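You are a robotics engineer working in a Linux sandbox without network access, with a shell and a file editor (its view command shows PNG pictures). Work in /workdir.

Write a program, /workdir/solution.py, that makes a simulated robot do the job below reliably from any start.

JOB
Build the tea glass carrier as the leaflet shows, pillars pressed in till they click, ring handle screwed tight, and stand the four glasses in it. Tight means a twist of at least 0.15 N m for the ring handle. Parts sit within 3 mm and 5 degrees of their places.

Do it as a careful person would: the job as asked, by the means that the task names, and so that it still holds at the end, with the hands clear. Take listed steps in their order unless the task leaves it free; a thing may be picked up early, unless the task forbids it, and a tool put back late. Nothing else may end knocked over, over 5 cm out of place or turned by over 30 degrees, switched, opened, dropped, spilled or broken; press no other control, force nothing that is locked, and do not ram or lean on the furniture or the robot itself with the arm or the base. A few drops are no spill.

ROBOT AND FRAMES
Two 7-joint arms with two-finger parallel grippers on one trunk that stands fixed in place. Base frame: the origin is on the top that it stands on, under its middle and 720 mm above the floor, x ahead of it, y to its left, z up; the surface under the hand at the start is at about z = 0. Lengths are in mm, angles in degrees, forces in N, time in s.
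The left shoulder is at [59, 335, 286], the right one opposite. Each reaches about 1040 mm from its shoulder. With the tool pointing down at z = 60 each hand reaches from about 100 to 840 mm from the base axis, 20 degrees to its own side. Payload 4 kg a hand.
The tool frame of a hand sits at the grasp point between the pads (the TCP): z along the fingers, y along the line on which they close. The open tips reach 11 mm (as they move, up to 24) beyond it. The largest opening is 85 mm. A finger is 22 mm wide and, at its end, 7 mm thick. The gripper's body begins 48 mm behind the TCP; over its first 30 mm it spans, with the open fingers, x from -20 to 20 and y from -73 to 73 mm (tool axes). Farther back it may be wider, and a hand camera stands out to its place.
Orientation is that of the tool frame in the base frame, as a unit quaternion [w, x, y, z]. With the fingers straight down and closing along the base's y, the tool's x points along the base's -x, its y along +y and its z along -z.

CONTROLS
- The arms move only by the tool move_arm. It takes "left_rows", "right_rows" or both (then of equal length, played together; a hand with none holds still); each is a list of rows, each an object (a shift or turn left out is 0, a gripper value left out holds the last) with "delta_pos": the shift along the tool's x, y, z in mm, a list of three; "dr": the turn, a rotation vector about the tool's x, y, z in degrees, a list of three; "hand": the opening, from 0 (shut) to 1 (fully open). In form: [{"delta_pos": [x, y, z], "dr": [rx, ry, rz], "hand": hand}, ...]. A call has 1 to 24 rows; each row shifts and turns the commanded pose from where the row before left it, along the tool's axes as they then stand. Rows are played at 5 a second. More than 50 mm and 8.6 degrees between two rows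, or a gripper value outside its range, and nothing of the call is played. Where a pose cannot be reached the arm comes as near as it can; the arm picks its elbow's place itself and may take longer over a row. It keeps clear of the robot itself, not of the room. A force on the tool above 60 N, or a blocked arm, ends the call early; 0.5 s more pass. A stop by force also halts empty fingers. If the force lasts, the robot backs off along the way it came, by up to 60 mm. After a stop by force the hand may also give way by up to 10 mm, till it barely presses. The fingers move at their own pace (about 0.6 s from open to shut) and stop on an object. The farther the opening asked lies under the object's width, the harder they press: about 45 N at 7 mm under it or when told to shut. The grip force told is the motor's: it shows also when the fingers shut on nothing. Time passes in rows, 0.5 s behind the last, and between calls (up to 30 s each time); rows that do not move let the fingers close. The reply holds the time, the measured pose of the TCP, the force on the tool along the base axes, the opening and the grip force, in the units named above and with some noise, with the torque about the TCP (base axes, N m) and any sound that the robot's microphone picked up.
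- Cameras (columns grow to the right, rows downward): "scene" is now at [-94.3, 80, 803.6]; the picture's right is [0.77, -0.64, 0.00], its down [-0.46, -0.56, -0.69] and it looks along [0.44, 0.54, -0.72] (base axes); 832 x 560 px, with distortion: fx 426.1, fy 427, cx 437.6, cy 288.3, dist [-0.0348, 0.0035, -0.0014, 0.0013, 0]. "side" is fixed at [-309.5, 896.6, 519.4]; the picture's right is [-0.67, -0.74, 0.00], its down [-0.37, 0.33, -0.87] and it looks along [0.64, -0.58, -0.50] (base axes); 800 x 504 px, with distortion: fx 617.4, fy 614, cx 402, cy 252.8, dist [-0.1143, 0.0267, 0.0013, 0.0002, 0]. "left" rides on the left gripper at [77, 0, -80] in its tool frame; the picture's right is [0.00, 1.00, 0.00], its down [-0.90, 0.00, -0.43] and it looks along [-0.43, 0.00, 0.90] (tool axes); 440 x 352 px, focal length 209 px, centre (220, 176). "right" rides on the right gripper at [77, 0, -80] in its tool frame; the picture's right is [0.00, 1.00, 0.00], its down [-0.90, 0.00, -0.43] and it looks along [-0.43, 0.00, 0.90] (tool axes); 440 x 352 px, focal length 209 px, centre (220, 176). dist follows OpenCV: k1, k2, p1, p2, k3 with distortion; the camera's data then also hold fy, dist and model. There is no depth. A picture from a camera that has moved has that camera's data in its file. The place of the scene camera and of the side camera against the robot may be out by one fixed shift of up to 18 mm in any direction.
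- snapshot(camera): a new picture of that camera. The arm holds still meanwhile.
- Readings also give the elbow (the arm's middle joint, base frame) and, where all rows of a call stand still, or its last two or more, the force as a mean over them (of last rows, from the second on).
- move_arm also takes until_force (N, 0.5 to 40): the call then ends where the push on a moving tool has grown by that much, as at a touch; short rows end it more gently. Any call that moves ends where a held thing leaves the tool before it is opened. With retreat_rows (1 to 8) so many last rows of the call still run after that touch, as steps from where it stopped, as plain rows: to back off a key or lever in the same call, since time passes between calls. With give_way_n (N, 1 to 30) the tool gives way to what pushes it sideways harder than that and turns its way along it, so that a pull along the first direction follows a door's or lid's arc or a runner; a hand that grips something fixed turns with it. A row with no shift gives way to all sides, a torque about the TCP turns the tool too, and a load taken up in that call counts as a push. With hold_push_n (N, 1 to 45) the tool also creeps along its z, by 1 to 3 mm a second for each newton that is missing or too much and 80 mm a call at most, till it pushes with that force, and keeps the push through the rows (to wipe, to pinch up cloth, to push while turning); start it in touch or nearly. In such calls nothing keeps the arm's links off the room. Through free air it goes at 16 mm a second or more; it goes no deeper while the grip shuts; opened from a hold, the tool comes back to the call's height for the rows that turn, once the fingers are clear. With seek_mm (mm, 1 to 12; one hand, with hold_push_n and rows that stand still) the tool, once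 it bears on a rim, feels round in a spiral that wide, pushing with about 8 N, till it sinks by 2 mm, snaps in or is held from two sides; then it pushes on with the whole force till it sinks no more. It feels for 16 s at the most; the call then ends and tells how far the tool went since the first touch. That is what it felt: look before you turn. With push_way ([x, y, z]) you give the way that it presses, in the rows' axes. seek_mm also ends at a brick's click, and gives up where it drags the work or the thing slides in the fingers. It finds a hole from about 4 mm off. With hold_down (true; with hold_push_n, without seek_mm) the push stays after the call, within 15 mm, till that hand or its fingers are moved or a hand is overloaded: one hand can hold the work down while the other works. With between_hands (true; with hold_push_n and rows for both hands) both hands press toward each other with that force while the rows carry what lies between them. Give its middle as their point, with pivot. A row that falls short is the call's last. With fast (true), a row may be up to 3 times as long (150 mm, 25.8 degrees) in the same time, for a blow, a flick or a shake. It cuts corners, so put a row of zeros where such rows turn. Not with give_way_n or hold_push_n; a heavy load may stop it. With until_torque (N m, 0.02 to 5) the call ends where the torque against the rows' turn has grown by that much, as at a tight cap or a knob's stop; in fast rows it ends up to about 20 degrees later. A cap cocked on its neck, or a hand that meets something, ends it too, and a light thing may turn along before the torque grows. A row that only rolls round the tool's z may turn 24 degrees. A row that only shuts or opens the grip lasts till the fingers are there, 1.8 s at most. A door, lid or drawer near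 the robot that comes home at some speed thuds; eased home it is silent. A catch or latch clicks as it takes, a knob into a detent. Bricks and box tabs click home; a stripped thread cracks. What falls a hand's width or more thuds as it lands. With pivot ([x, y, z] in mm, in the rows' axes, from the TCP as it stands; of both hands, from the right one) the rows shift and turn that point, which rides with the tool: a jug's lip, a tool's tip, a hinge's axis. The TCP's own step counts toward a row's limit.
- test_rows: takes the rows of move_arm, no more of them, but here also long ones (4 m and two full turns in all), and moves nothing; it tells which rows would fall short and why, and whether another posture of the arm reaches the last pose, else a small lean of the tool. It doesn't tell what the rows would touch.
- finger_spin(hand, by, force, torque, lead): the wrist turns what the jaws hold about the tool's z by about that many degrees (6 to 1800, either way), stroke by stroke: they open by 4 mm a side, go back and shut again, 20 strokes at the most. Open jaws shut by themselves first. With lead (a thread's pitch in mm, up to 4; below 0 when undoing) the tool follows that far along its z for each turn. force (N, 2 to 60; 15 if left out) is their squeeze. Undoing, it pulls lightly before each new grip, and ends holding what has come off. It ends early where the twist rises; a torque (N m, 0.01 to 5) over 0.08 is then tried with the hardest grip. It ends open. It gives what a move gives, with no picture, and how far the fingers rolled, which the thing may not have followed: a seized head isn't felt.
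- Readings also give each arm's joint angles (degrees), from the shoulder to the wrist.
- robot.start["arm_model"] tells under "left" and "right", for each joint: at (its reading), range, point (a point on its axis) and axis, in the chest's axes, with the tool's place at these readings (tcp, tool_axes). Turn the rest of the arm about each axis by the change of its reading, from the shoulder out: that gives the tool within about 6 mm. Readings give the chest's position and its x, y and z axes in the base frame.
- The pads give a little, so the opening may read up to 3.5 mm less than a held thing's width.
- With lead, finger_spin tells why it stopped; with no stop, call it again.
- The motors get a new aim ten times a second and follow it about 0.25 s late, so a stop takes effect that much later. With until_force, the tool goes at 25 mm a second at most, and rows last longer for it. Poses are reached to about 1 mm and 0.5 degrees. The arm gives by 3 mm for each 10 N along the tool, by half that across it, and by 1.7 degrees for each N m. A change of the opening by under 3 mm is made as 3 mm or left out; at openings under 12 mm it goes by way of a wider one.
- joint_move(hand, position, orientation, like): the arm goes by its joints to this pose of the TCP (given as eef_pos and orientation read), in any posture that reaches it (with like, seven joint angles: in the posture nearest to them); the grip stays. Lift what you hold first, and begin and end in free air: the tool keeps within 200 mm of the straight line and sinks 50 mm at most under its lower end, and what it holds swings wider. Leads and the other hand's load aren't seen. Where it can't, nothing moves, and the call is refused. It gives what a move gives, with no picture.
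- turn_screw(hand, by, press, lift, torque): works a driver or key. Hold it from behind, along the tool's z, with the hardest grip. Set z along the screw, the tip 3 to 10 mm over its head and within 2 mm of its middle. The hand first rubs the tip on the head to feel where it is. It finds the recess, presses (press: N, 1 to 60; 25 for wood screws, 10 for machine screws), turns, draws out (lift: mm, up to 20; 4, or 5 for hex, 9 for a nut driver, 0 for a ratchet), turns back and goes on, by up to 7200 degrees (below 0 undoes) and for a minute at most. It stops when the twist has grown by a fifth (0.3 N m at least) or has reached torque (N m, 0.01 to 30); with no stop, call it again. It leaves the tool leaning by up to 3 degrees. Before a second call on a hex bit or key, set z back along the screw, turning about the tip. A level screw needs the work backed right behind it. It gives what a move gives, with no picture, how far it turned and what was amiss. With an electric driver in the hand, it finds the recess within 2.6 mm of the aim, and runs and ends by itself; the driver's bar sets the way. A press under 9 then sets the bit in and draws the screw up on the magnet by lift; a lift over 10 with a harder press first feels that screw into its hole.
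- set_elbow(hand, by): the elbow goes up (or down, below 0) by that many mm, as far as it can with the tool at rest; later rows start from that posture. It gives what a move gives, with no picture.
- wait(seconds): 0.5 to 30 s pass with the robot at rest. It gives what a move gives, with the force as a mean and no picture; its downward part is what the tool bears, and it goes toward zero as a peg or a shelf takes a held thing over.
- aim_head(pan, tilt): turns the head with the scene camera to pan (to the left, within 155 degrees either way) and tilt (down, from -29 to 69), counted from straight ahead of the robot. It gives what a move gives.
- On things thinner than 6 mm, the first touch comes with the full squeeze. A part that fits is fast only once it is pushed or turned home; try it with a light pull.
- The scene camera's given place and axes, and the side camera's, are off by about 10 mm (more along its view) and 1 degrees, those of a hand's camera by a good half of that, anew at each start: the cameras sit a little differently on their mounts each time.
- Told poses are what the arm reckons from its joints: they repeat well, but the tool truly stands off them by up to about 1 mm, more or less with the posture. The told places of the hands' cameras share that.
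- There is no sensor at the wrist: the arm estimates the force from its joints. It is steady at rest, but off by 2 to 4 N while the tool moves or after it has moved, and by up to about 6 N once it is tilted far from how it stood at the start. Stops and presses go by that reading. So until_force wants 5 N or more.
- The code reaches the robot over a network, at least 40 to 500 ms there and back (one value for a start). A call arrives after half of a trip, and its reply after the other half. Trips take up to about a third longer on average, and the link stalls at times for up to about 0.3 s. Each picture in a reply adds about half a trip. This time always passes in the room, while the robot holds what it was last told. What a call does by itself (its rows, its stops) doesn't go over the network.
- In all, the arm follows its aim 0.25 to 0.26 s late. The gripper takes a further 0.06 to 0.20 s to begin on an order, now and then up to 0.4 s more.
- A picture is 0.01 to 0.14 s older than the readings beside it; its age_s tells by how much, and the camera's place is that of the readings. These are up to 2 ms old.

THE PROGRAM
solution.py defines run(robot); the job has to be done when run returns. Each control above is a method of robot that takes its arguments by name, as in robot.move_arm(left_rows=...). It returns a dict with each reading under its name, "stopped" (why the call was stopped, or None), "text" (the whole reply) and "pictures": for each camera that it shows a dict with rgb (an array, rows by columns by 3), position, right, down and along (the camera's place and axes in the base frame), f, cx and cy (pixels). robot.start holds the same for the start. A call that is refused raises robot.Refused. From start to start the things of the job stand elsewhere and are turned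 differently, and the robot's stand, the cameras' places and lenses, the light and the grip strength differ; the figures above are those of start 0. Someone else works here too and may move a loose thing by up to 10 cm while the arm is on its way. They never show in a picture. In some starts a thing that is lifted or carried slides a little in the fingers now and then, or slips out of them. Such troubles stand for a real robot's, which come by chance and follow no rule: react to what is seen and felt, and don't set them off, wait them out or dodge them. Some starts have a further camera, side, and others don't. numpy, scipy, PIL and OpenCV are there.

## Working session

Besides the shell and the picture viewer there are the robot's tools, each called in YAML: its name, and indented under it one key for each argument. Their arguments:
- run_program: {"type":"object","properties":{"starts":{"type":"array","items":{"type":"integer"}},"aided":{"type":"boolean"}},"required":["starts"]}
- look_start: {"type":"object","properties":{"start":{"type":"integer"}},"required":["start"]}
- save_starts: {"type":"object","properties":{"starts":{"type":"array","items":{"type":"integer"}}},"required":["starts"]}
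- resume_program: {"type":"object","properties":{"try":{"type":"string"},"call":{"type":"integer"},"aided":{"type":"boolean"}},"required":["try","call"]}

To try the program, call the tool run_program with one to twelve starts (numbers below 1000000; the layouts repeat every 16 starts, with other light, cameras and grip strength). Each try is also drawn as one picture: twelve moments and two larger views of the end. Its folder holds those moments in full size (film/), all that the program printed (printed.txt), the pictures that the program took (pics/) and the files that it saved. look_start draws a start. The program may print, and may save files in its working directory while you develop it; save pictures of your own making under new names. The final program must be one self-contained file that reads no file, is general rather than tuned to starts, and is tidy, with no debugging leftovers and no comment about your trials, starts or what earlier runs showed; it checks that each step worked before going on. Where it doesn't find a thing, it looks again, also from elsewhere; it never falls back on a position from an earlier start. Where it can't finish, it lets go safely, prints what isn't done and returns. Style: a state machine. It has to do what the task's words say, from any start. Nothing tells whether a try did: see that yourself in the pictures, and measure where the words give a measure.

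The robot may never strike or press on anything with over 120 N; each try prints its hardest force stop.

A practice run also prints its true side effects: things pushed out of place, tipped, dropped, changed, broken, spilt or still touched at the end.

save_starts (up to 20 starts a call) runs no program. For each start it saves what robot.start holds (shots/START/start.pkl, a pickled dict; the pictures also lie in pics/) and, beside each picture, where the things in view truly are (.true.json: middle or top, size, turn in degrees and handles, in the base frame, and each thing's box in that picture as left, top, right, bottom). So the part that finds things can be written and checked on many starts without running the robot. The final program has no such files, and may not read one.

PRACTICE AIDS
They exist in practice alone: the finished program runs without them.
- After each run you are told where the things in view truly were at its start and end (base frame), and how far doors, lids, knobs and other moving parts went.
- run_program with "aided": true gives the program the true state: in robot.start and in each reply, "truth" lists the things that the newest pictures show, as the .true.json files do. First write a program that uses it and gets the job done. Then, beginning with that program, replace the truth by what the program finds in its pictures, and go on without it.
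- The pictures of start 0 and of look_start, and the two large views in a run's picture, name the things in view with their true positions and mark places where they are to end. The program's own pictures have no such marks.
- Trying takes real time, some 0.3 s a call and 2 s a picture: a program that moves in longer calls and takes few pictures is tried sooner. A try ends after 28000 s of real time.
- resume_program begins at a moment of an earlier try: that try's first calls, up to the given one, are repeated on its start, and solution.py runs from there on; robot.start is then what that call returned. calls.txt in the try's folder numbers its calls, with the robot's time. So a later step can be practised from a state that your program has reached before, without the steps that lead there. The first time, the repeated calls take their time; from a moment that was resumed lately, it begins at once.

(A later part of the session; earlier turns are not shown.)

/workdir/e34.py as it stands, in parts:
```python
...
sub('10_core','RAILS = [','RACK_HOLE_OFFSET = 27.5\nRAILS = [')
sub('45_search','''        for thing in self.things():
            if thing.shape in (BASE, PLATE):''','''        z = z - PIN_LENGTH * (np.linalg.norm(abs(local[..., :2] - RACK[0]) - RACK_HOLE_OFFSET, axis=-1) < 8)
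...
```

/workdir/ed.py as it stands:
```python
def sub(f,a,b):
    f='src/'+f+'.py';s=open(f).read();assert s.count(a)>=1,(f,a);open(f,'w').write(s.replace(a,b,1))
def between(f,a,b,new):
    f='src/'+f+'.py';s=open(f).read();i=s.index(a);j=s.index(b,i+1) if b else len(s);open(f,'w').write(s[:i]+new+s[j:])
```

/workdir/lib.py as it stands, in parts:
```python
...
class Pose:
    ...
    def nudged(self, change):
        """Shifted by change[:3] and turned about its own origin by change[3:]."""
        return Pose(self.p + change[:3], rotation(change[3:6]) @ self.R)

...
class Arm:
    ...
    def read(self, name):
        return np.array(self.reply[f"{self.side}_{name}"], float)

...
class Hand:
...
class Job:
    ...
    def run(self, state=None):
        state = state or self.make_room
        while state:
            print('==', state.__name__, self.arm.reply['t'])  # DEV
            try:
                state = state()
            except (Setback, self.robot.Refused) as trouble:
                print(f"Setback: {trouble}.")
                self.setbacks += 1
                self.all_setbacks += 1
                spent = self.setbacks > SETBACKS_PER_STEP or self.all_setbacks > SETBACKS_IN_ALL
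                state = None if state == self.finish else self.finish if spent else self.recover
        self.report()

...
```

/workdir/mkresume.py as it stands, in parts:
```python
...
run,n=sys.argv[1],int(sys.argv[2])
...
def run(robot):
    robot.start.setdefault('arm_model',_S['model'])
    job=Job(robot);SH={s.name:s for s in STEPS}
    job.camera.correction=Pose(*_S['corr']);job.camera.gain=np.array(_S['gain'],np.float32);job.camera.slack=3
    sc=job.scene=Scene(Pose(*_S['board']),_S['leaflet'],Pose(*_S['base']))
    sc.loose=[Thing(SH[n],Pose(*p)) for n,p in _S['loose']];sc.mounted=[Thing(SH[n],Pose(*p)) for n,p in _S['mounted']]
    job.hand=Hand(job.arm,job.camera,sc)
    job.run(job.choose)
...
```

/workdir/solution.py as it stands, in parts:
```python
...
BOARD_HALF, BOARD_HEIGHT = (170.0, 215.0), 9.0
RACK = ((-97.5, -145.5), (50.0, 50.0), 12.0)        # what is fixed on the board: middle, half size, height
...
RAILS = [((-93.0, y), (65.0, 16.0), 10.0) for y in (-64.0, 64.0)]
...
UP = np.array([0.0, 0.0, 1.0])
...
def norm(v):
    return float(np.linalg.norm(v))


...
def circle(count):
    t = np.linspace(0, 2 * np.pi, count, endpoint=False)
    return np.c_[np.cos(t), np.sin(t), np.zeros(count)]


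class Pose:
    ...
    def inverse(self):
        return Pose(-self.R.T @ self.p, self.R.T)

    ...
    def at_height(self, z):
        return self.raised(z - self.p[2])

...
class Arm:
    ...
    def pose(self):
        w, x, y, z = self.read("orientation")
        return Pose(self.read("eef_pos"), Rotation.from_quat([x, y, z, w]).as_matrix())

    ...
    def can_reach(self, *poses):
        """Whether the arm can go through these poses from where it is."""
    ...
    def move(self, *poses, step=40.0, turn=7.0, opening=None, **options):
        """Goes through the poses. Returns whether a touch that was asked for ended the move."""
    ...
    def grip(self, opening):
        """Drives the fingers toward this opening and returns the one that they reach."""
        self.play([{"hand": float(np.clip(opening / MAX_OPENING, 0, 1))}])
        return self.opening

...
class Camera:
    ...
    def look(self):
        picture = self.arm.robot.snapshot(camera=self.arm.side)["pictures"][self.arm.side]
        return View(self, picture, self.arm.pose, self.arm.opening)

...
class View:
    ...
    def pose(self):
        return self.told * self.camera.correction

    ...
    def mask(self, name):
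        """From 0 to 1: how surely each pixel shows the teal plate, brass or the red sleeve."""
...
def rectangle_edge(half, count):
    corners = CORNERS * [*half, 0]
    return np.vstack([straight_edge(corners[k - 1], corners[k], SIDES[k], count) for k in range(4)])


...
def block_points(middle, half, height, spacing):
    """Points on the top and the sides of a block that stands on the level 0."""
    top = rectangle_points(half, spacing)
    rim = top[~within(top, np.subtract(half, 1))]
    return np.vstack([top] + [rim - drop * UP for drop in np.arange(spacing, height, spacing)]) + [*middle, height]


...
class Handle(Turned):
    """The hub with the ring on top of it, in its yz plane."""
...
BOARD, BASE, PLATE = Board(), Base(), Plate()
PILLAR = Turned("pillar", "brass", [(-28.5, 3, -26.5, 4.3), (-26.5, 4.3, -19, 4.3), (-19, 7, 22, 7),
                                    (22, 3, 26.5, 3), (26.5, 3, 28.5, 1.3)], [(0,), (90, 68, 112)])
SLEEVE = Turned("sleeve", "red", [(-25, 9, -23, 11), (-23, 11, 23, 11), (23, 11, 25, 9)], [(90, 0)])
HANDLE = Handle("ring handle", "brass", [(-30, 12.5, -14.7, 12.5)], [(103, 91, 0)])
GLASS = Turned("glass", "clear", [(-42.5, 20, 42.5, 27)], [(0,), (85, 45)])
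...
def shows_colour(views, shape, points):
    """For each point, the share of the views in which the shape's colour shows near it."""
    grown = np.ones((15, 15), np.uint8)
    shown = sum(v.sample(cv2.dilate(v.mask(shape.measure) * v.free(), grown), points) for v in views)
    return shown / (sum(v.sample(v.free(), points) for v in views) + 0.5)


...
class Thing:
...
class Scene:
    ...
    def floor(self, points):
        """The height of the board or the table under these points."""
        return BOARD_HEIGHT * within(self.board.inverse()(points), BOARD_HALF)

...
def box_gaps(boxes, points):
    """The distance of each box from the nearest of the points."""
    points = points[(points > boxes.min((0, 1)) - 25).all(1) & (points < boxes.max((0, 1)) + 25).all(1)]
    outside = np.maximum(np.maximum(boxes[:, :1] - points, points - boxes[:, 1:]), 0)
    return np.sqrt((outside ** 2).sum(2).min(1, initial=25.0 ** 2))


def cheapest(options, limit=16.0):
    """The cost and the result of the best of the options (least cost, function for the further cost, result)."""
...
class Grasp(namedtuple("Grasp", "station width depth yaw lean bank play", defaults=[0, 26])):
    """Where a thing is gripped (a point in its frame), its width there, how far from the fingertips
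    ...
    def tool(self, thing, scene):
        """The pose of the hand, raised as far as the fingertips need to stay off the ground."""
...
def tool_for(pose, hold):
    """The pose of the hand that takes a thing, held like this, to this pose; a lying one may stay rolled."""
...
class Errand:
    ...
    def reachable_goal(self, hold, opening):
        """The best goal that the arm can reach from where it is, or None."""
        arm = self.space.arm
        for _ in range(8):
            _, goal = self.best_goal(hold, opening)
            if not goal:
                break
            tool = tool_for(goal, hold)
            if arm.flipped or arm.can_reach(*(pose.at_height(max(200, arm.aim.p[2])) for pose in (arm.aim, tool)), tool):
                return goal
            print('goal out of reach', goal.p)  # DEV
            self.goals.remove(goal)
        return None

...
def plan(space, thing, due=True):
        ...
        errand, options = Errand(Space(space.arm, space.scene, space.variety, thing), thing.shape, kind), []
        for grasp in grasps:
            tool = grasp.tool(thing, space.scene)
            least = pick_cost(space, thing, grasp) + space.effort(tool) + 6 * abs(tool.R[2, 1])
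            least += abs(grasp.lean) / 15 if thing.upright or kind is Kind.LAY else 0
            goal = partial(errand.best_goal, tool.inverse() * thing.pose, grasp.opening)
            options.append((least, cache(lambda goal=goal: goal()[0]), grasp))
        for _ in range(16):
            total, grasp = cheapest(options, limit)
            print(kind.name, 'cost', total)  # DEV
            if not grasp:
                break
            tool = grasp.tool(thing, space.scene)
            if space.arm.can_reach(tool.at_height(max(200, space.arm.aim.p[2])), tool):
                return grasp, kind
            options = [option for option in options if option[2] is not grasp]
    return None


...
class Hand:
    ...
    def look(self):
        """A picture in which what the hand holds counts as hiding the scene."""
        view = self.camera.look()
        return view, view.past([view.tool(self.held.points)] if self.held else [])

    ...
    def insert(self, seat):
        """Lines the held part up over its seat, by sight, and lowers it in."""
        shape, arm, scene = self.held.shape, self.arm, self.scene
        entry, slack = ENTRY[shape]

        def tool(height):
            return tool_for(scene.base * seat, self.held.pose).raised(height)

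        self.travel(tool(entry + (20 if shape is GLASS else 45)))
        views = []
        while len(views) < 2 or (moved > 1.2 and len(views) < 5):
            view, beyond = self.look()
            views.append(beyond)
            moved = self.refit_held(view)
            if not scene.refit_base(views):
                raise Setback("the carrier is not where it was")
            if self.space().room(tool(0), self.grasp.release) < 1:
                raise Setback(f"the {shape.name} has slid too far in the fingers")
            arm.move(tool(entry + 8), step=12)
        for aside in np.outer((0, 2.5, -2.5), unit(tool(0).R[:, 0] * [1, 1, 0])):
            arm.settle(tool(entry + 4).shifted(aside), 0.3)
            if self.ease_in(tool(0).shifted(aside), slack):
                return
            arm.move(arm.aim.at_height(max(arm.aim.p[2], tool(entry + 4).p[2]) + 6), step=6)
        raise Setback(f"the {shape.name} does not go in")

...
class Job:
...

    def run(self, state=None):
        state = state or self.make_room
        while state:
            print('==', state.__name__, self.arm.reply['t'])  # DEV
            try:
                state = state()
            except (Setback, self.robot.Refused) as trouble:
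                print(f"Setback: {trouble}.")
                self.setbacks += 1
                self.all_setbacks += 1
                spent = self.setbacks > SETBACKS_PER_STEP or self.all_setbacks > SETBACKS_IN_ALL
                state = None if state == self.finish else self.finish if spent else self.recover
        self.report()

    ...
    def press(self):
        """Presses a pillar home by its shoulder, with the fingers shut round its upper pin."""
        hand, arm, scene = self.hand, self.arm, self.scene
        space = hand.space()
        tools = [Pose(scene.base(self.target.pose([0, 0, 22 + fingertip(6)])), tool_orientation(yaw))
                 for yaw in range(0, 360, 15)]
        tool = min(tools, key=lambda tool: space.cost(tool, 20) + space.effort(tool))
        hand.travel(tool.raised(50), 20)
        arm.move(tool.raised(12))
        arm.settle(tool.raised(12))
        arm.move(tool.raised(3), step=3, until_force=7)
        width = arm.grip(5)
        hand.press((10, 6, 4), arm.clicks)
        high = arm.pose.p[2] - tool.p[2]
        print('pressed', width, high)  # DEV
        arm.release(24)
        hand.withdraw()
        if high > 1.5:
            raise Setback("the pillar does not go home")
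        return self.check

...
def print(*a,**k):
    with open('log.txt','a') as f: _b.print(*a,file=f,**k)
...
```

```bash
cd /workdir && grep -a -n -E "^==|Setback|^   [a-z]" runs/025_start95/log.txt | head -120 | cut -c1-120
```

```text
2:== make_room 0.0
3:== find_board 0.0
6:== survey 39.0
13:   plate [249.5  225.13  25.  ] 0 1.0
14:   pillar [272.39 106.73  40.51] 0 0.63
15:   pillar [217.36 106.69  40.5 ] 0 0.62
16:   pillar [272.84  51.63  40.5 ] 0 0.58
17:   pillar [220.88  53.45  49.5 ] 0 0.51
18:   sleeve [500.24 113.15  34.  ] 0 0.5
19:   ring handle [484.5   20.3   12.13] 88 0.55
20:   glass [299.89 379.69  51.5 ] 0 0.71
21:   glass [420.19 386.4   51.5 ] 0 0.67
22:   glass [506.71 340.47  51.5 ] 0 0.6
23:   glass [129.32 406.    23.6 ] 85 0.48
24:== choose 77.8
26:== fetch 77.8
36:== mount 127.8
46:== check 145.7
49:== choose 147.9
51:== fetch 147.9
61:== mount 166.9
71:== check 182.7
74:== choose 185.4
76:== fetch 185.4
86:== mount 203.0
97:== check 222.4
100:== choose 225.3
101:== fetch 225.3
111:== mount 242.2
128:Setback: the pillar does not go in.
129:== recover 269.5
134:== mount 272.5
157:Setback: the pillar does not go in.
158:== recover 299.2
163:== mount 302.2
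183:== press 324.0
188:== check 341.7
191:Setback: the pillar does not show in its place.
192:== recover 350.6
193:== survey 355.5
199:   plate [249.67 225.25  25.  ] 0 1.0
200:   sleeve [500.55 113.28  34.01] 0 0.65
201:   ring handle [484.57  20.81  13.87] 88 0.46
202:   glass [421.46 386.38  51.5 ] 0 0.66
203:   glass [299.84 381.13  51.5 ] 0 0.66
204:   glass [507.47 340.62  51.5 ] 0 0.59
205:   glass [129.08 406.17  23.36] 87 0.47
206:   pillar [441.51 179.38  37.86] 82 0.39
207:== choose 463.1
208:== fetch 463.1
218:== mount 506.0
229:== check 528.6
232:== choose 543.2
233:== fetch 543.2
243:== mount 564.5
252:== check 582.5
255:== choose 585.2
256:== fetch 585.2
266:== mount 598.3
275:== check 616.1
278:== choose 618.4
279:== fetch 618.4
289:== put_down 642.2
294:== fetch 656.3
304:== mount 675.9
307:Setback: dropped on purpose.
308:== recover 678.6
309:== survey 683.7
314:   ring handle [350.11  32.07  39.  ] 0 0.62
315:   glass [421.52 387.41  51.5 ] 0 0.69
316:   glass [299.82 379.86  51.5 ] 0 0.68
317:   glass [507.37 340.48  51.5 ] 0 0.57
318:   glass [129.39 406.1   23.91] 84 0.49
319:== choose 738.3
320:== fetch 738.3
330:== mount 788.7
341:== start_thread 808.0
343:== tighten 816.3
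347:== tighten 835.3
351:== tighten 854.1
355:== tighten 872.8
359:== tighten 889.4
363:== tighten 908.2
367:== tighten 927.3
371:== tighten 947.0
375:== check 962.8
378:== choose 967.9
380:== fetch 967.9
390:== mount 992.0
399:== check 1009.7
403:== choose 1013.0
405:== fetch 1013.0
415:== mount 1030.9
419:Setback: dropped on purpose.
420:== recover 1034.4
421:== survey 1039.5
438:   glass [509.27 339.86  51.5 ] 0 0.52
439:   glass [129.65 405.65  23.12] 84 0.51
440:   glass [351.65 466.48  23.43] 80 0.43
441:== choose 1167.1
443:== fetch 1167.1
453:== mount 1216.6
462:== check 1234.7
466:== choose 1240.0
469:== fetch 1240.0
483:== put_down 1289.2
490:== fetch 1307.2
500:== put_down 1334.2
505:== fetch 1347.9
515:== mount 1362.7
524:== check 1380.6
528:== choose 1383.1
529:== fetch 1383.1
532:Setback: the glass is not where it was.
533:== recover 1397.0
534:== survey 1401.9
550:   glass [351.12 468.45  24.49] 87 0.39
551:== choose 1608.8
552:== fetch 1608.8
555:Setback: the glass is not where it was.
```

```bash
cd /workdir && sed -n '528,700p' runs/025_start95/log.txt | cut -c1-150 | grep -v "seated?\|^rim\|^base"
```

```text
== choose 1383.1
== fetch 1383.1
refit glass [349.61 469.37  25.14] d [-2.04  2.88  1.71] tilt 84.1 sup 0.49 n 257 score 0.14
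      v193 true-est [-66.6 -16.5   6.6] tilt 95/79.9
Setback: the glass is not where it was.
== recover 1397.0
== survey 1401.9
board [344.59 224.27   9.  ] 0.02328465574685682 1.0
elbow 70 685.1 [-0.2 -0.8  0.1] [-18.9 -19.1  45.4 119.  -12.7  78.5  90.6]
elbow 79 658.1 [ 0.5  -0.16 -0.21] [ 15.5  27.3  47.4 102.2 -22.9  60.5 -50. ]
UNWIND [ 170.1  -34.8  133.6  139.8   59.2   64.4 -147.4]
UNWOUND [23.9  0.9  4.8 86.9  0.1 92.1  0.6] [364.4 224.  408.6]
   glass [351.12 468.45  24.49] 87 0.39
== choose 1608.8
== fetch 1608.8
refit glass [350.67 467.02  22.4 ] d [-0.45 -1.43 -2.09] tilt 79.9 sup 0.54 n 255 score 0.15
      v228 true-est [-66.1 -18.4   5.5] tilt 95/87.0
Setback: the glass is not where it was.
== recover 1647.4
== survey 1652.4
board [344.44 224.23   9.  ] 0.03794911370386213 1.0
   glass [284.92 452.16  28.26] 92 0.52
== choose 1701.9
== fetch 1701.9
refit glass [284.79 452.08  30.18] d [-0.13 -0.08  1.92] tilt 95.7 sup 0.78 n 253 score 0.50
      v246 true-est [ 0.2 -2.1 -1.1] tilt 95/95.7
STAND cost 100.0
LAY cost 6.2576410762637185
plan LAY Grasp(station=array([0., 0., 0.]), width=48, depth=14, yaw=180, lean=20, bank=7, play=18)
refit glass [284.98 452.06  30.29] d [ 0.19 -0.02 -0.8 ] tilt 95.6 sup 0.79 n 338 score 0.49
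      v247 true-est [ 0.  -2.1 -1. ] tilt 95/95.6
refit glass [285.1  452.07  30.1 ] d [ 0.12  0.01 -0.94] tilt 95.4 sup 0.80 n 423 score 0.58
      v248 true-est [-0.1 -2.1 -0.9] tilt 95/95.4
gripped 48.4 36.2 [ 1.1  0.7 -0.9] [ 0.04 -0.78  0.07]
== put_down 1765.2
goal (array([464.05,  59.81,  32.61]), -150)
held glass [0.73 0.   8.19] [-0.11 -0.1   0.01 -0.01  0.02  0.03] 0.72 [ 1.11 -0.17  2.45  0.02  6.51 -0.04] 0.76 n 58 48.4
      v249 true-est [ 0.7 -0.1 -1.6] tilt 85/84.9 moved 0.2
lower [-0.43 -0.73  3.82] [-0.1  1.5  1.3] stopped in row 6 (left hand): the force on the tool changed by as much as was asked; the commanded pose now
== fetch 1785.8
refit glass [466.8   53.83  31.09] d [ 2.75 -5.98 -1.51] tilt 84.7 sup 0.74 n 257 score 0.46
      v252 true-est [1.2 0.2 0.9] tilt 85/84.7
STAND cost 1.0057425741630528
plan STAND Grasp(station=array([ 0.,  0., 14.]), width=50, depth=14, yaw=180, lean=-20, bank=0, play=26)
refit glass [467.07  53.51  31.58] d [ 0.27 -0.32  0.49] tilt 84.5 sup 0.76 n 332 score 0.64
      v253 true-est [0.9 0.5 0.4] tilt 85/84.5
refit glass [467.21  53.59  31.52] d [ 0.14  0.08 -0.06] tilt 84.4 sup 0.78 n 402 score 0.66
      v254 true-est [0.8 0.4 0.5] tilt 85/84.4
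gripped 50.4 36.3 [ 0.8  3.3 -1.5] [0.07 0.04 0.08]
== put_down 1811.6
goal (array([427.91,  60.02,  51.48]), 40)
elbow 79 499.0 [0.12 0.4  0.06] [  86.5   59.2   23.4   99.8   45.3   61.  -145.8]
held glass [-12.51  -0.    13.6 ] [ 0.16  0.11  0.12 -0.   -0.14 -0.01] 0.89 [-3.49 -0.01  4.07 -0.   -0.13 -0.  ] 0.84 n 45 50.4
      v255 true-est [-1.1 -0.5 -0.6] tilt 1/0.4 moved 0.3
lower [-0.65 -0.44  3.97] [0.2 4.  0. ] stopped in row 6 (left hand): the force on the tool changed by as much as was asked; the commanded pose now li
== fetch 1829.9
refit glass [427.07  59.47  51.48] d [-0.84 -0.55 -0.  ] tilt 0.0 sup 1.00 n 48 score 0.79
      v256 true-est [-1.1 -0.5  0.5] tilt 0/0.0
MOUNT cost 1.4558644727279266
plan MOUNT Grasp(station=array([ 0.,  0., 32.]), width=54, depth=12, yaw=225, lean=-10, bank=0, play=26)
refit glass [426.66  59.29  51.5 ] d [-0.4  -0.18 -0.  ] tilt 0.0 sup 0.94 n 111 score 0.65
      v257 true-est [-0.7 -0.3  0.5] tilt 0/0.0
refit glass [426.49  59.17  51.5 ] d [-0.17 -0.13 -0.  ] tilt 0.0 sup 0.85 n 179 score 0.55
      v258 true-est [-0.5 -0.2  0.5] tilt 0/0.0
gripped 52.8 29.1 [-0.4  2.4 -1.6] [0.58 0.43 0.13]
== mount 1850.0
goal (array([472.3 , 264.35,  71.85]), 18)
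held glass [ 5.34 -0.   40.4 ] [ 0.06 -0.04  0.04  0.03 -0.01 -0.  ] 0.94 [-0.25 -0.1   0.78  0.04  0.11 -0.01] 0.92 n 50 52.8
      v259 true-est [ 0.  -0.1  0.6] tilt 1/0.2 moved 0.1
held glass [ 5.39 -0.04 40.43] [-0.01 -0.04  0.02  0.   -0.01 -0.  ] 0.88 [-0.51 -0.22  0.76 -0.01  0.23  0.  ] 0.88 n 52 52.8
      v260 true-est [-0.4  0.1  0.2] tilt 1/0.2 moved 0.1
lower [-0.34 -0.73 -0.16] [1.9 2.5 2.1] stopped in row 14 (left hand): the force on the tool changed by as much as was asked; the commanded pose now l
== check 1868.1
== choose 1877.2
== inspect 1877.2
board [344.59 224.24   9.  ] 0.014993540445905267 1.0
== finish 1893.9
The carrier is built and the four glasses stand in it.
```

```bash
cd /workdir && cat > build.py <<'EOF'
import sys,glob
s=''.join(open(f).read() for f in sorted(glob.glob('src/*.py')))
open('lib.py','w').write(s)
if len(sys.argv)==1: s=''.join(l for l in s.splitlines(True) if not l.rstrip().endswith('# DEV'))
for f in sys.argv[1:]: s+='\n'+open(f).read()
open('solution.py','w').write(s.rstrip('\n')+'\n')
EOF
python3 build.py && awk 'length>120{print FILENAME":"FNR": "length": "$0}' solution.py; wc solution.py; python3 - <<'EOF'
import ast,re,collections
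s=open('/workdir/solution.py').read();t=ast.parse(s)
words=collections.Counter(re.findall(r'[A-Za-z_]\w*',s))
for n in ast.walk(t):
    names=[]
    if isinstance(n,(ast.FunctionDef,ast.ClassDef)): names=[n.name]
    elif isinstance(n,ast.Name) and isinstance(n.ctx,ast.Store): names=[n.id]
    elif isinstance(n,ast.Attribute) and isinstance(n.ctx,ast.Store): names=[n.attr]
    elif isinstance(n,(ast.Import,ast.ImportFrom)): names=[a.asname or a.name for a in n.names]
    for x in names:
        if words[x]<2: print('unused',x)
for f in ast.walk(t):
    if isinstance(f,ast.FunctionDef):
        st={n.id for n in ast.walk(f) if isinstance(n,ast.Name) and isinstance(n.ctx,ast.Store)}|{a.arg for a in f.args.args}
        ld={n.id for n in ast.walk(f) if isinstance(n,ast.Name) and isinstance(n.ctx,ast.Load)}
        if st-ld-{'_','self'}: print(f.name,st-ld-{'_','self'})
EOF
python3 -m pyflakes solution.py 2>&1 | head; cat mkresume.py t_drop.py t_drop2.py
```

```text
solution.py:229: 126:         return np.vstack([(46 if drop > 60 else 54) * circle(20) + self.shoulder - drop * UP for drop in range(-45, 286, 15)])
solution.py:375: 125:                 self.reply = self.robot.joint_move(hand=self.side, position=list(place), orientation=[w, x, y, z], **posture)
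solution.py:953: 122:         ledges = np.vstack([rectangle_edge(BOARD_HALF, 70)[:, 0]] + [block_points(*block, 8) for block in [RACK] + RAILS])
solution.py:1049: 121:         for view, z in itertools.product(sorted(views, key=lambda v: -v.mask("teal").sum())[:4:3] + views[:1], (22, 70)):
solution.py:1057: 123:             self.loose.append(Thing(PLATE, flat if best.pose.tilt < 1.5 and norm(flat.p - best.pose.p) < 2 else best.pose))
solution.py:1083: 121:                     places = places[shows_colour(rest, shape, places + shape.half * UP * (0.4 if tilts[0] else 1)) > 0.4]
solution.py:1154: 121:         gaps, height = box_gaps(boxes, tool.inverse()(self.points)), (corners[..., 2] - self.scene.floor(corners)).min(1)
solution.py:1233: 125:     station, width, depth = {PILLAR: (0, 14, 8), SLEEVE: (0, 22, 12), HANDLE: (-26, 26, 10), GLASS: (0, 48, 14)}[thing.shape]
solution.py:1243: 121:     grasps = [Grasp(station * UP, width, 14 if shape is GLASS else 8, yaw, lean, bank, 10) for station, width in stations
solution.py:1247: 122:         grasps += [Grasp(0 * UP, 2 * shape.half, 8, yaw, lean, 0, 12) for yaw in (90, 270) for lean in range(-40, 41, 10)]
solution.py:1310: 121:             if arm.flipped or arm.can_reach(*(pose.at_height(max(200, arm.aim.p[2])) for pose in (arm.aim, tool)), tool):
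 1905 10650 89361 solution.py
unused __mul__
unused __call__
plan {'total'}
outline {'eye'}
outline {'eye'}
place {'view'}
press {'width'}
python3.13: No module named pyflakes
import sys,subprocess
run,n=sys.argv[1],int(sys.argv[2])
txt=open(f'runs/{run}/state{n:02d}.txt').read();t=eval(txt)['t']
call=[l.split()[0] for l in open(f'runs/{run}/calls.txt') if abs(float(l.split()[1])-t)<0.06][0]
open('t_resume.py','w').write('_S='+txt+'''
def run(robot):
    robot.start.setdefault('arm_model',_S['model'])
    job=Job(robot);SH={s.name:s for s in STEPS}
    job.camera.correction=Pose(*_S['corr']);job.camera.gain=np.array(_S['gain'],np.float32);job.camera.slack=3
    sc=job.scene=Scene(Pose(*_S['board']),_S['leaflet'],Pose(*_S['base']))
    sc.loose=[Thing(SH[n],Pose(*p)) for n,p in _S['loose']];sc.mounted=[Thing(SH[n],Pose(*p)) for n,p in _S['mounted']]
    job.hand=Hand(job.arm,job.camera,sc)
    job.run(job.choose)
''')
subprocess.run(['python3','build.py','devlib.py','t_resume.py']+sys.argv[3:]);print('call',call)
# ---- drop stress test
_DROP={}; _PEND=[None]
_tr=Hand.travel
def _tr2(self,goal,opening=None):
    _LAST['hand']=self
    if self.held and _DROP.get(self.held.shape.name):
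        k=_DROP[self.held.shape.name].pop(0)
        if k: _PEND[0]=k
    try: return _tr(self,goal,opening)
    finally: _PEND[0]=None
Hand.travel=_tr2
_pl3=Arm.play
def _pl4(self,rows,**o):
    if _PEND[0] is not None and self.side=='left':
        k=_PEND[0]
        if k<len(rows):
            _PEND[0]=None;w=self.opening
            rows=rows[:k+3];rows[k]=dict(rows[k],hand=min(1,(w+10)/85))
            _pl3(self,rows);print('DROPPED',_LAST['hand'].held.shape.name,self.pose.p)
            _pl3(self,[{'hand':max(0,(w-12)/85)}]);self.aim=self.pose
            raise Setback('dropped on purpose')
        _PEND[0]-=len(rows)
    return _pl3(self,rows,**o)
Arm.play=_pl4
_ch2=Job.choose
def _ch3(self):
    if len(self.scene.mounted)>=_STOP: return self.finish
    return _ch2(self)
_ch3.__name__='choose';Job.choose=_ch3
_STOP=6
def run(robot):
    rng=np.random.default_rng(int(np.asarray(robot.start['pictures']['left']['rgb']).sum())%100000)
    r=lambda:int(rng.integers(2,10))
    _DROP.update({'pillar':[0]*int(rng.integers(0,4))+[r()],'plate':[r()],'sleeve':[r()]});print(_DROP)
    Job(robot).run()
# ---- drop stress test
_DROP={}; _PEND=[None]
_tr=Hand.travel
def _tr2(self,goal,opening=None):
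    _LAST['hand']=self
    if self.held and _DROP.get(self.held.shape.name):
        k=_DROP[self.held.shape.name].pop(0)
        if k: _PEND[0]=k
    try: return _tr(self,goal,opening)
    finally: _PEND[0]=None
Hand.travel=_tr2
_pl3=Arm.play
def _pl4(self,rows,**o):
    if _PEND[0] is not None and self.side=='left':
        k=_PEND[0]
        if k<len(rows):
            _PEND[0]=None;w=self.opening
            rows=rows[:k+3];rows[k]=dict(rows[k],hand=min(1,(w+10)/85))
            _pl3(self,rows);print('DROPPED',_LAST['hand'].held.shape.name,self.pose.p)
            _pl3(self,[{'hand':max(0,(w-12)/85)}]);self.aim=self.pose
            raise Setback('dropped on purpose')
        _PEND[0]-=len(rows)
    return _pl3(self,rows,**o)
Arm.play=_pl4
_ch2=Job.choose
def _ch3(self):
    if len(self.scene.mounted)>=_STOP: return self.finish
    return _ch2(self)
_ch3.__name__='choose';Job.choose=_ch3
_STOP=12
def run(robot):
    rng=np.random.default_rng(int(np.asarray(robot.start['pictures']['left']['rgb']).sum())%100000)
    r=lambda:int(rng.integers(2,10))
    _DROP.update({'ring handle':[0]*int(rng.integers(0,3))+[int(rng.integers(1,6))],'glass':[0]*int(rng.integers(0,4))+[r()]});print(_DROP)
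    Job(robot).run()
```

```bash
cd /workdir && cat > e1.py <<'EOF'
from ed import *
sub('20_arm','''        return np.vstack([(46 if drop > 60 else 54) * circle(20) + self.shoulder - drop * UP for drop in range(-45, 286, 15)])
''','''        return np.vstack([(46 if drop > 60 else 54) * circle(20) + self.shoulder - drop * UP
                          for drop in range(-45, 286, 15)])
''')
sub('20_arm','''                self.reply = self.robot.joint_move(hand=self.side, position=list(place), orientation=[w, x, y, z], **posture)
''','''                self.reply = self.robot.joint_move(hand=self.side, position=list(place), orientation=[w, x, y, z],
                                                   **posture)
''')
sub('45_search','''        ledges = np.vstack([rectangle_edge(BOARD_HALF, 70)[:, 0]] + [block_points(*block, 8) for block in [RACK] + RAILS])
''','''        ledges = np.vstack([rectangle_edge(BOARD_HALF, 70)[:, 0]] +
                           [block_points(*block, 8) for block in [RACK] + RAILS])
''')
sub('45_search','''        for view, z in itertools.product(sorted(views, key=lambda v: -v.mask("teal").sum())[:4:3] + views[:1], (22, 70)):
''','''        most_teal = sorted(views, key=lambda v: -v.mask("teal").sum())
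        for view, z in itertools.product(most_teal[:4:3] + views[:1], (22, 70)):
''')
sub('45_search','''            self.loose.append(Thing(PLATE, flat if best.pose.tilt < 1.5 and norm(flat.p - best.pose.p) < 2 else best.pose))
''','''            lies_flat = best.pose.tilt < 1.5 and norm(flat.p - best.pose.p) < 2
            self.loose.append(Thing(PLATE, flat if lies_flat else best.pose))
''')
sub('45_search','''                    places = places[shows_colour(rest, shape, places + shape.half * UP * (0.4 if tilts[0] else 1)) > 0.4]
''','''                    middles = places + shape.half * UP * (0.4 if tilts[0] else 1)
                    places = places[shows_colour(rest, shape, middles) > 0.4]
''')
sub('50_plan','''        gaps, height = box_gaps(boxes, tool.inverse()(self.points)), (corners[..., 2] - self.scene.floor(corners)).min(1)
''','''        gaps = box_gaps(boxes, tool.inverse()(self.points))
        height = (corners[..., 2] - self.scene.floor(corners)).min(1)
''')
sub('50_plan','''    station, width, depth = {PILLAR: (0, 14, 8), SLEEVE: (0, 22, 12), HANDLE: (-26, 26, 10), GLASS: (0, 48, 14)}[thing.shape]
''','''    station, width, depth = {PILLAR: (0, 14, 8), SLEEVE: (0, 22, 12), HANDLE: (-26, 26, 10),
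                             GLASS: (0, 48, 14)}[thing.shape]
''')
sub('50_plan','''    grasps = [Grasp(station * UP, width, 14 if shape is GLASS else 8, yaw, lean, bank, 10) for station, width in stations
              for yaw in (0, 180) for lean in range(-45, 46, 15) for bank in range(-30, 31, 10)
              if not (bank and station == Handle.RING_Z)]
''','''    grasps = [Grasp(station * UP, width, 14 if shape is GLASS else 8, yaw, lean, bank, 10)
              for station, width in stations for yaw in (0, 180) for lean in range(-45, 46, 15)
              for bank in range(-30, 31, 10) if not (bank and station == Handle.RING_Z)]
''')
sub('50_plan','''        grasps += [Grasp(0 * UP, 2 * shape.half, 8, yaw, lean, 0, 12) for yaw in (90, 270) for lean in range(-40, 41, 10)]
''','''        grasps += [Grasp(0 * UP, 2 * shape.half, 8, yaw, lean, 0, 12)
                   for yaw in (90, 270) for lean in range(-40, 41, 10)]
''')
sub('50_plan','''            tool = tool_for(goal, hold)
            if arm.flipped or arm.can_reach(*(pose.at_height(max(200, arm.aim.p[2])) for pose in (arm.aim, tool)), tool):
''','''            tool, height = tool_for(goal, hold), max(200, arm.aim.p[2])
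            if arm.flipped or arm.can_reach(arm.aim.at_height(height), tool.at_height(height), tool):
''')
sub('50_plan','''            total, grasp = cheapest(options, limit)
            print(kind.name, 'cost', total)  # DEV
''','''            _, grasp = cheapest(options, limit)
            print(kind.name, 'cost', _)  # DEV
''')
sub('70_job','''        width = arm.grip(5)
''','''        arm.grip(5)
''')
sub('70_job',"print('pressed', width, high)","print('pressed', arm.opening, high)")
sub('70_job','''    def run(self, state=None):
        state = state or self.make_room
''','''    def run(self):
        state = self.make_room
''')
sub('60_hand','''        views = []
        while len(views) < 2 or (moved > 1.2 and len(views) < 5):
            view, beyond = self.look()
''','''        views = []
        for _ in range(5):
            view, beyond = self.look()
''')
sub('60_hand','''            arm.move(tool(entry + 8), step=12)
        for aside''','''            arm.move(tool(entry + 8), step=12)
            if len(views) > 1 and moved < 1.2:
                break
        for aside''')
EOF
python3 e1.py && sed -i 's/job.run(job.choose)/job.make_room=job.choose;job.run()/' mkresume.py && python3 build.py && awk 'length>120{print FILENAME":"FNR": "length": "$0}' solution.py; grep -n "print(" solution.py
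```

```text
1632:                print(f"Setback: {trouble}.")
1648:            print("Not done: " + ", ".join(f"{left.count(name)} x {name}" for name in dict.fromkeys(left)) + ".")
1650:            print("The carrier is built and the four glasses stand in it.")
```

```bash
cd /workdir && cat > e1.py <<'EOF'
from ed import *
sub('70_job','''            except (Setback, self.robot.Refused) as trouble:
                print(f"Setback: {trouble}.")
''','''            except (Setback, ValueError, self.robot.Refused) as trouble:       # ValueError: a fit with nothing to go on
                print(f"Setback: {trouble}.")
                if isinstance(trouble, ValueError): import traceback; print('BUG', traceback.format_exc())  # DEV
''')
EOF
python3 e1.py; cat > t_fault.py <<'EOF'
# ---- fault test: unpressed pillar, wrong belief of the base and of loose things
_F={}
_pr=Hand.press
def _pr2(self,depths,since):
    if self.held and _F['press'] and not _F['press'].pop(0)==0:
        print('FAULT no press');return self.arm.clicks>since
    return _pr(self,depths,since)
Hand.press=_pr2
_mo=Job.mount
def _mo2(self):
    n=len(self.scene.mounted)
    if n in _F['base']:
        _F['base'].remove(n);a=_F['rng'].uniform(0,6.28);r=_F['rng'].uniform(25,70)
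        self.scene.base=self.scene.base.nudged(np.array([r*np.cos(a),r*np.sin(a),0,0,0,_F['rng'].uniform(-12,12)]));print('FAULT base',self.scene.base.p)
    return _mo(self)
_mo2.__name__='mount';Job.mount=_mo2
def run(robot):
    rng=np.random.default_rng(int(np.asarray(robot.start['pictures']['left']['rgb']).sum())%100000)
    _F.update(rng=rng,press=[0]*int(rng.integers(0,3))+[1,1],base=[int(rng.integers(0,4)),int(rng.integers(4,7)),int(rng.integers(7,11))]);print(_F)
    Job(robot).run()
EOF
python3 build.py devlib.py t_fault.py && python3 -c "import solution"
```

```text
(no output)
```

run_program:
  starts: [96,97,98,99]
  aided: true

```text
start 96: the program ran to its end; ended at 1818 s after 1092 calls; force stops 0; side effects: none; picture: runs/026_start96/film.png
truly, at the start (base frame, mm): teal hole plate middle [249.0, 425.0, 22.0], turned -90.0 degrees; red sleeve middle [504.0, 252.0, 34.0], turned 98.0 degrees; tea glass middle [107.0, 595.0, 23.0], turned 92.0 degrees; tea glass middle [309.0, 605.0, 52.0], turned 90.0 degrees; tea glass middle [384.0, 580.0, 52.0], turned -90.0 degrees; tea glass middle [551.0, 562.0, 44.0], turned -165.0 degrees; brass pillar middle [217.0, 307.0, 41.0], turned -90.0 degrees; brass pillar middle [217.0, 252.0, 41.0], turned -90.0 degrees; brass pillar middle [272.0, 307.0, 41.0], turned -90.0 degrees; brass pillar middle [272.0, 252.0, 41.0], turned -90.0 degrees; ring handle middle [397.0, 287.0, 18.0], turned -47.0 degrees; milk jug middle [480.0, 0.0, 50.0], turned 60.0 degrees; sugar bowl lid middle [550.0, 125.0, 76.0], turned -90.0 degrees; teaspoon middle [380.0, 90.0, 7.0], turned 93.0 degrees; teaspoon middle [420.0, 90.0, 7.0], turned 86.0 degrees; saucer middle [275.0, -70.0, 9.0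], turned -90.0 degrees
truly, at the end (base frame, mm): teal hole plate middle [249.0, 425.0, 22.0], turned -90.0 degrees; red sleeve middle [504.0, 252.0, 34.0], turned 98.0 degrees; tea glass middle [107.0, 595.0, 23.0], turned 92.0 degrees; tea glass middle [309.0, 605.0, 52.0], turned 90.0 degrees; tea glass middle [384.0, 580.0, 52.0], turned -90.0 degrees; tea glass middle [553.0, 562.0, 43.0], turned -166.0 degrees; brass pillar middle [420.0, 464.0, 49.0], turned 46.0 degrees; brass pillar middle [484.0, 529.0, 47.0], turned -29.0 degrees; brass pillar middle [566.0, 438.0, 7.0], turned -179.0 degrees; brass pillar middle [548.0, 465.0, 46.0], turned -60.0 degrees; ring handle middle [398.0, 288.0, 18.0], turned -47.0 degrees; glass carrier leaflet middle [669.0, 425.0, 133.0], turned -90.0 degrees; carrier base middle [485.0, 465.0, 71.0], turned -89.0 degrees; sugar bowl lid middle [550.0, 125.0, 76.0], turned -90.0 degrees; mesh napkin holder middle [670.0, 150.0, 49.0], turned -90.0 degrees; pale parts board middle [342.0, 425.0, 11.0], turned -90.0 degrees

start 97: the program ran to its end; ended at 914 s after 662 calls; force stops 0; side effects: none; picture: runs/026_start97/film.png
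truly, at the start (base frame, mm): teal hole plate middle [249.0, 225.0, 22.0], turned -90.0 degrees; red sleeve middle [538.0, 137.0, 25.0], turned -114.0 degrees; tea glass middle [185.0, 398.0, 52.0], turned -70.0 degrees; tea glass middle [299.0, 380.0, 52.0], turned -90.0 degrees; tea glass middle [384.0, 380.0, 52.0], turned -90.0 degrees; tea glass middle [469.0, 380.0, 52.0], turned -90.0 degrees; brass pillar middle [217.0, 107.0, 41.0], turned -90.0 degrees; brass pillar middle [217.0, 52.0, 41.0], turned -90.0 degrees; brass pillar middle [272.0, 107.0, 41.0], turned -90.0 degrees; brass pillar middle [272.0, 52.0, 41.0], turned -90.0 degrees; ring handle middle [514.0, 49.0, 13.0], turned -149.0 degrees; tea cup middle [473.0, 581.0, 116.0], turned -97.0 degrees; tea cup middle [547.0, 573.0, 116.0], turned -92.0 degrees; mug middle [383.0, 575.0, 124.0], turned -128.0 degrees; mug middle [314.0, 582.0, 124.0], turned -114.0 degrees; serving tray middle [450.0, 650.0, 100.0], turned -90.0 degrees
truly, at the end (base frame, mm): teal hole plate middle [432.0, 220.0, 74.0], turned -90.0 degrees; red sleeve middle [432.0, 220.0, 102.0], turned -99.0 degrees; tea glass middle [393.0, 180.0, 72.0], turned 139.0 degrees; tea glass middle [473.0, 260.0, 72.0], turned -90.0 degrees; tea glass middle [471.0, 179.0, 72.0], turned 180.0 degrees; tea glass middle [391.0, 260.0, 72.0], turned 33.0 degrees; brass pillar middle [495.0, 220.0, 49.0], turned -97.0 degrees; brass pillar middle [431.0, 156.0, 49.0], turned -31.0 degrees; brass pillar middle [431.0, 284.0, 49.0], turned -75.0 degrees; brass pillar middle [367.0, 220.0, 49.0], turned -60.0 degrees; ring handle middle [431.0, 220.0, 157.0], turned -138.0 degrees; carrier base middle [431.0, 220.0, 73.0], turned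 -90.0 degrees; pale parts board middle [344.0, 224.0, 11.0], turned -90.0 degrees; glass carrier leaflet middle [665.0, 225.0, 133.0], turned -90.0 degrees; tea bag middle [382.0, -325.0, 4.0], turned 24.0 degrees; saucer middle [275.0, -270.0, 9.0], turned -90.0 degrees

start 98: the program ran to its end; ended at 885 s after 684 calls; force stops 0; side effects: none; picture: runs/026_start98/film.png
truly, at the start (base frame, mm): teal hole plate middle [249.0, 225.0, 22.0], turned -90.0 degrees; red sleeve middle [493.0, 107.0, 34.0], turned 129.0 degrees; tea glass middle [203.0, 349.0, 52.0], turned -14.0 degrees; tea glass middle [299.0, 380.0, 52.0], turned -90.0 degrees; tea glass middle [384.0, 380.0, 52.0], turned -90.0 degrees; tea glass middle [460.0, 354.0, 52.0], turned -84.0 degrees; brass pillar middle [217.0, 107.0, 41.0], turned -90.0 degrees; brass pillar middle [217.0, 52.0, 41.0], turned -90.0 degrees; brass pillar middle [272.0, 107.0, 41.0], turned -90.0 degrees; brass pillar middle [272.0, 52.0, 41.0], turned -90.0 degrees; ring handle middle [384.0, 33.0, 18.0], turned -167.0 degrees; mug middle [383.0, 575.0, 124.0], turned -128.0 degrees; mug middle [314.0, 582.0, 124.0], turned -114.0 degrees; tea cup middle [473.0, 581.0, 116.0], turned -97.0 degrees; serving tray middle [450.0, 650.0, 100.0], turned -90.0 degrees; tea cup middle [547.0, 573.0, 116.0], turned -92.0 degrees
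truly, at the end (base frame, mm): teal hole plate middle [432.0, 224.0, 74.0], turned -89.0 degrees; red sleeve middle [432.0, 225.0, 102.0], turned 145.0 degrees; tea glass middle [391.0, 263.0, 72.0], turned 107.0 degrees; tea glass middle [472.0, 265.0, 72.0], turned -134.0 degrees; tea glass middle [474.0, 185.0, 72.0], turned -149.0 degrees; tea glass middle [392.0, 184.0, 72.0], turned -173.0 degrees; brass pillar middle [367.0, 223.0, 49.0], turned -88.0 degrees; brass pillar middle [495.0, 226.0, 49.0], turned -58.0 degrees; brass pillar middle [433.0, 161.0, 49.0], turned -59.0 degrees; brass pillar middle [430.0, 289.0, 49.0], turned -89.0 degrees; ring handle middle [431.0, 225.0, 157.0], turned -117.0 degrees; carrier base middle [431.0, 225.0, 73.0], turned -89.0 degrees; glass carrier leaflet middle [665.0, 225.0, 133.0], turned -90.0 degrees; pale parts board middle [344.0, 224.0, 11.0], turned -90.0 degrees; tea bag middle [382.0, -325.0, 4.0], turned 24.0 degrees; saucer middle [275.0, -270.0, 9.0], turned -90.0 degrees

start 99: the program ran to its end; ended at 1172 s after 884 calls; force stops 0; side effects: none; picture: runs/026_start99/film.png
truly, at the start (base frame, mm): teal hole plate middle [249.0, 175.0, 22.0], turned -90.0 degrees; red sleeve middle [537.0, 20.0, 11.0], turned -89.0 degrees; tea glass middle [206.0, 338.0, 52.0], turned -95.0 degrees; tea glass middle [299.0, 330.0, 52.0], turned -90.0 degrees; tea glass middle [429.0, 292.0, 52.0], turned -175.0 degrees; tea glass middle [546.0, 319.0, 43.0], turned 79.0 degrees; brass pillar middle [217.0, 57.0, 41.0], turned -90.0 degrees; brass pillar middle [217.0, 2.0, 41.0], turned -90.0 degrees; brass pillar middle [272.0, 57.0, 41.0], turned -90.0 degrees; brass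 pillar middle [272.0, 2.0, 41.0], turned -90.0 degrees; ring handle middle [411.0, 0.0, 18.0], turned 146.0 degrees; mug middle [383.0, 525.0, 124.0], turned -128.0 degrees; tea cup middle [473.0, 531.0, 116.0], turned -97.0 degrees; mug middle [314.0, 532.0, 124.0], turned -114.0 degrees; tea cup middle [547.0, 523.0, 116.0], turned -92.0 degrees; carrier base middle [429.0, 175.0, 73.0], turned -90.0 degrees
truly, at the end (base frame, mm): teal hole plate middle [433.0, 175.0, 74.0], turned -89.0 degrees; red sleeve middle [433.0, 175.0, 102.0], turned 41.0 degrees; tea glass middle [473.0, 137.0, 72.0], turned -124.0 degrees; tea glass middle [473.0, 215.0, 72.0], turned -127.0 degrees; tea glass middle [394.0, 214.0, 72.0], turned 170.0 degrees; tea glass middle [394.0, 135.0, 72.0], turned -88.0 degrees; brass pillar middle [497.0, 175.0, 49.0], turned -60.0 degrees; brass pillar middle [369.0, 175.0, 49.0], turned -90.0 degrees; brass pillar middle [433.0, 111.0, 49.0], turned -59.0 degrees; brass pillar middle [432.0, 239.0, 49.0], turned -44.0 degrees; ring handle middle [433.0, 175.0, 157.0], turned -142.0 degrees; carrier base middle [433.0, 175.0, 73.0], turned -90.0 degrees; pale parts board middle [344.0, 175.0, 11.0], turned -90.0 degrees; milk jug middle [480.0, -250.0, 50.0], turned 60.0 degrees; glass carrier leaflet middle [662.0, 173.0, 133.0], turned -90.0 degrees; saucer middle [275.0, -320.0, 9.0], turned -90.0 degrees
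```

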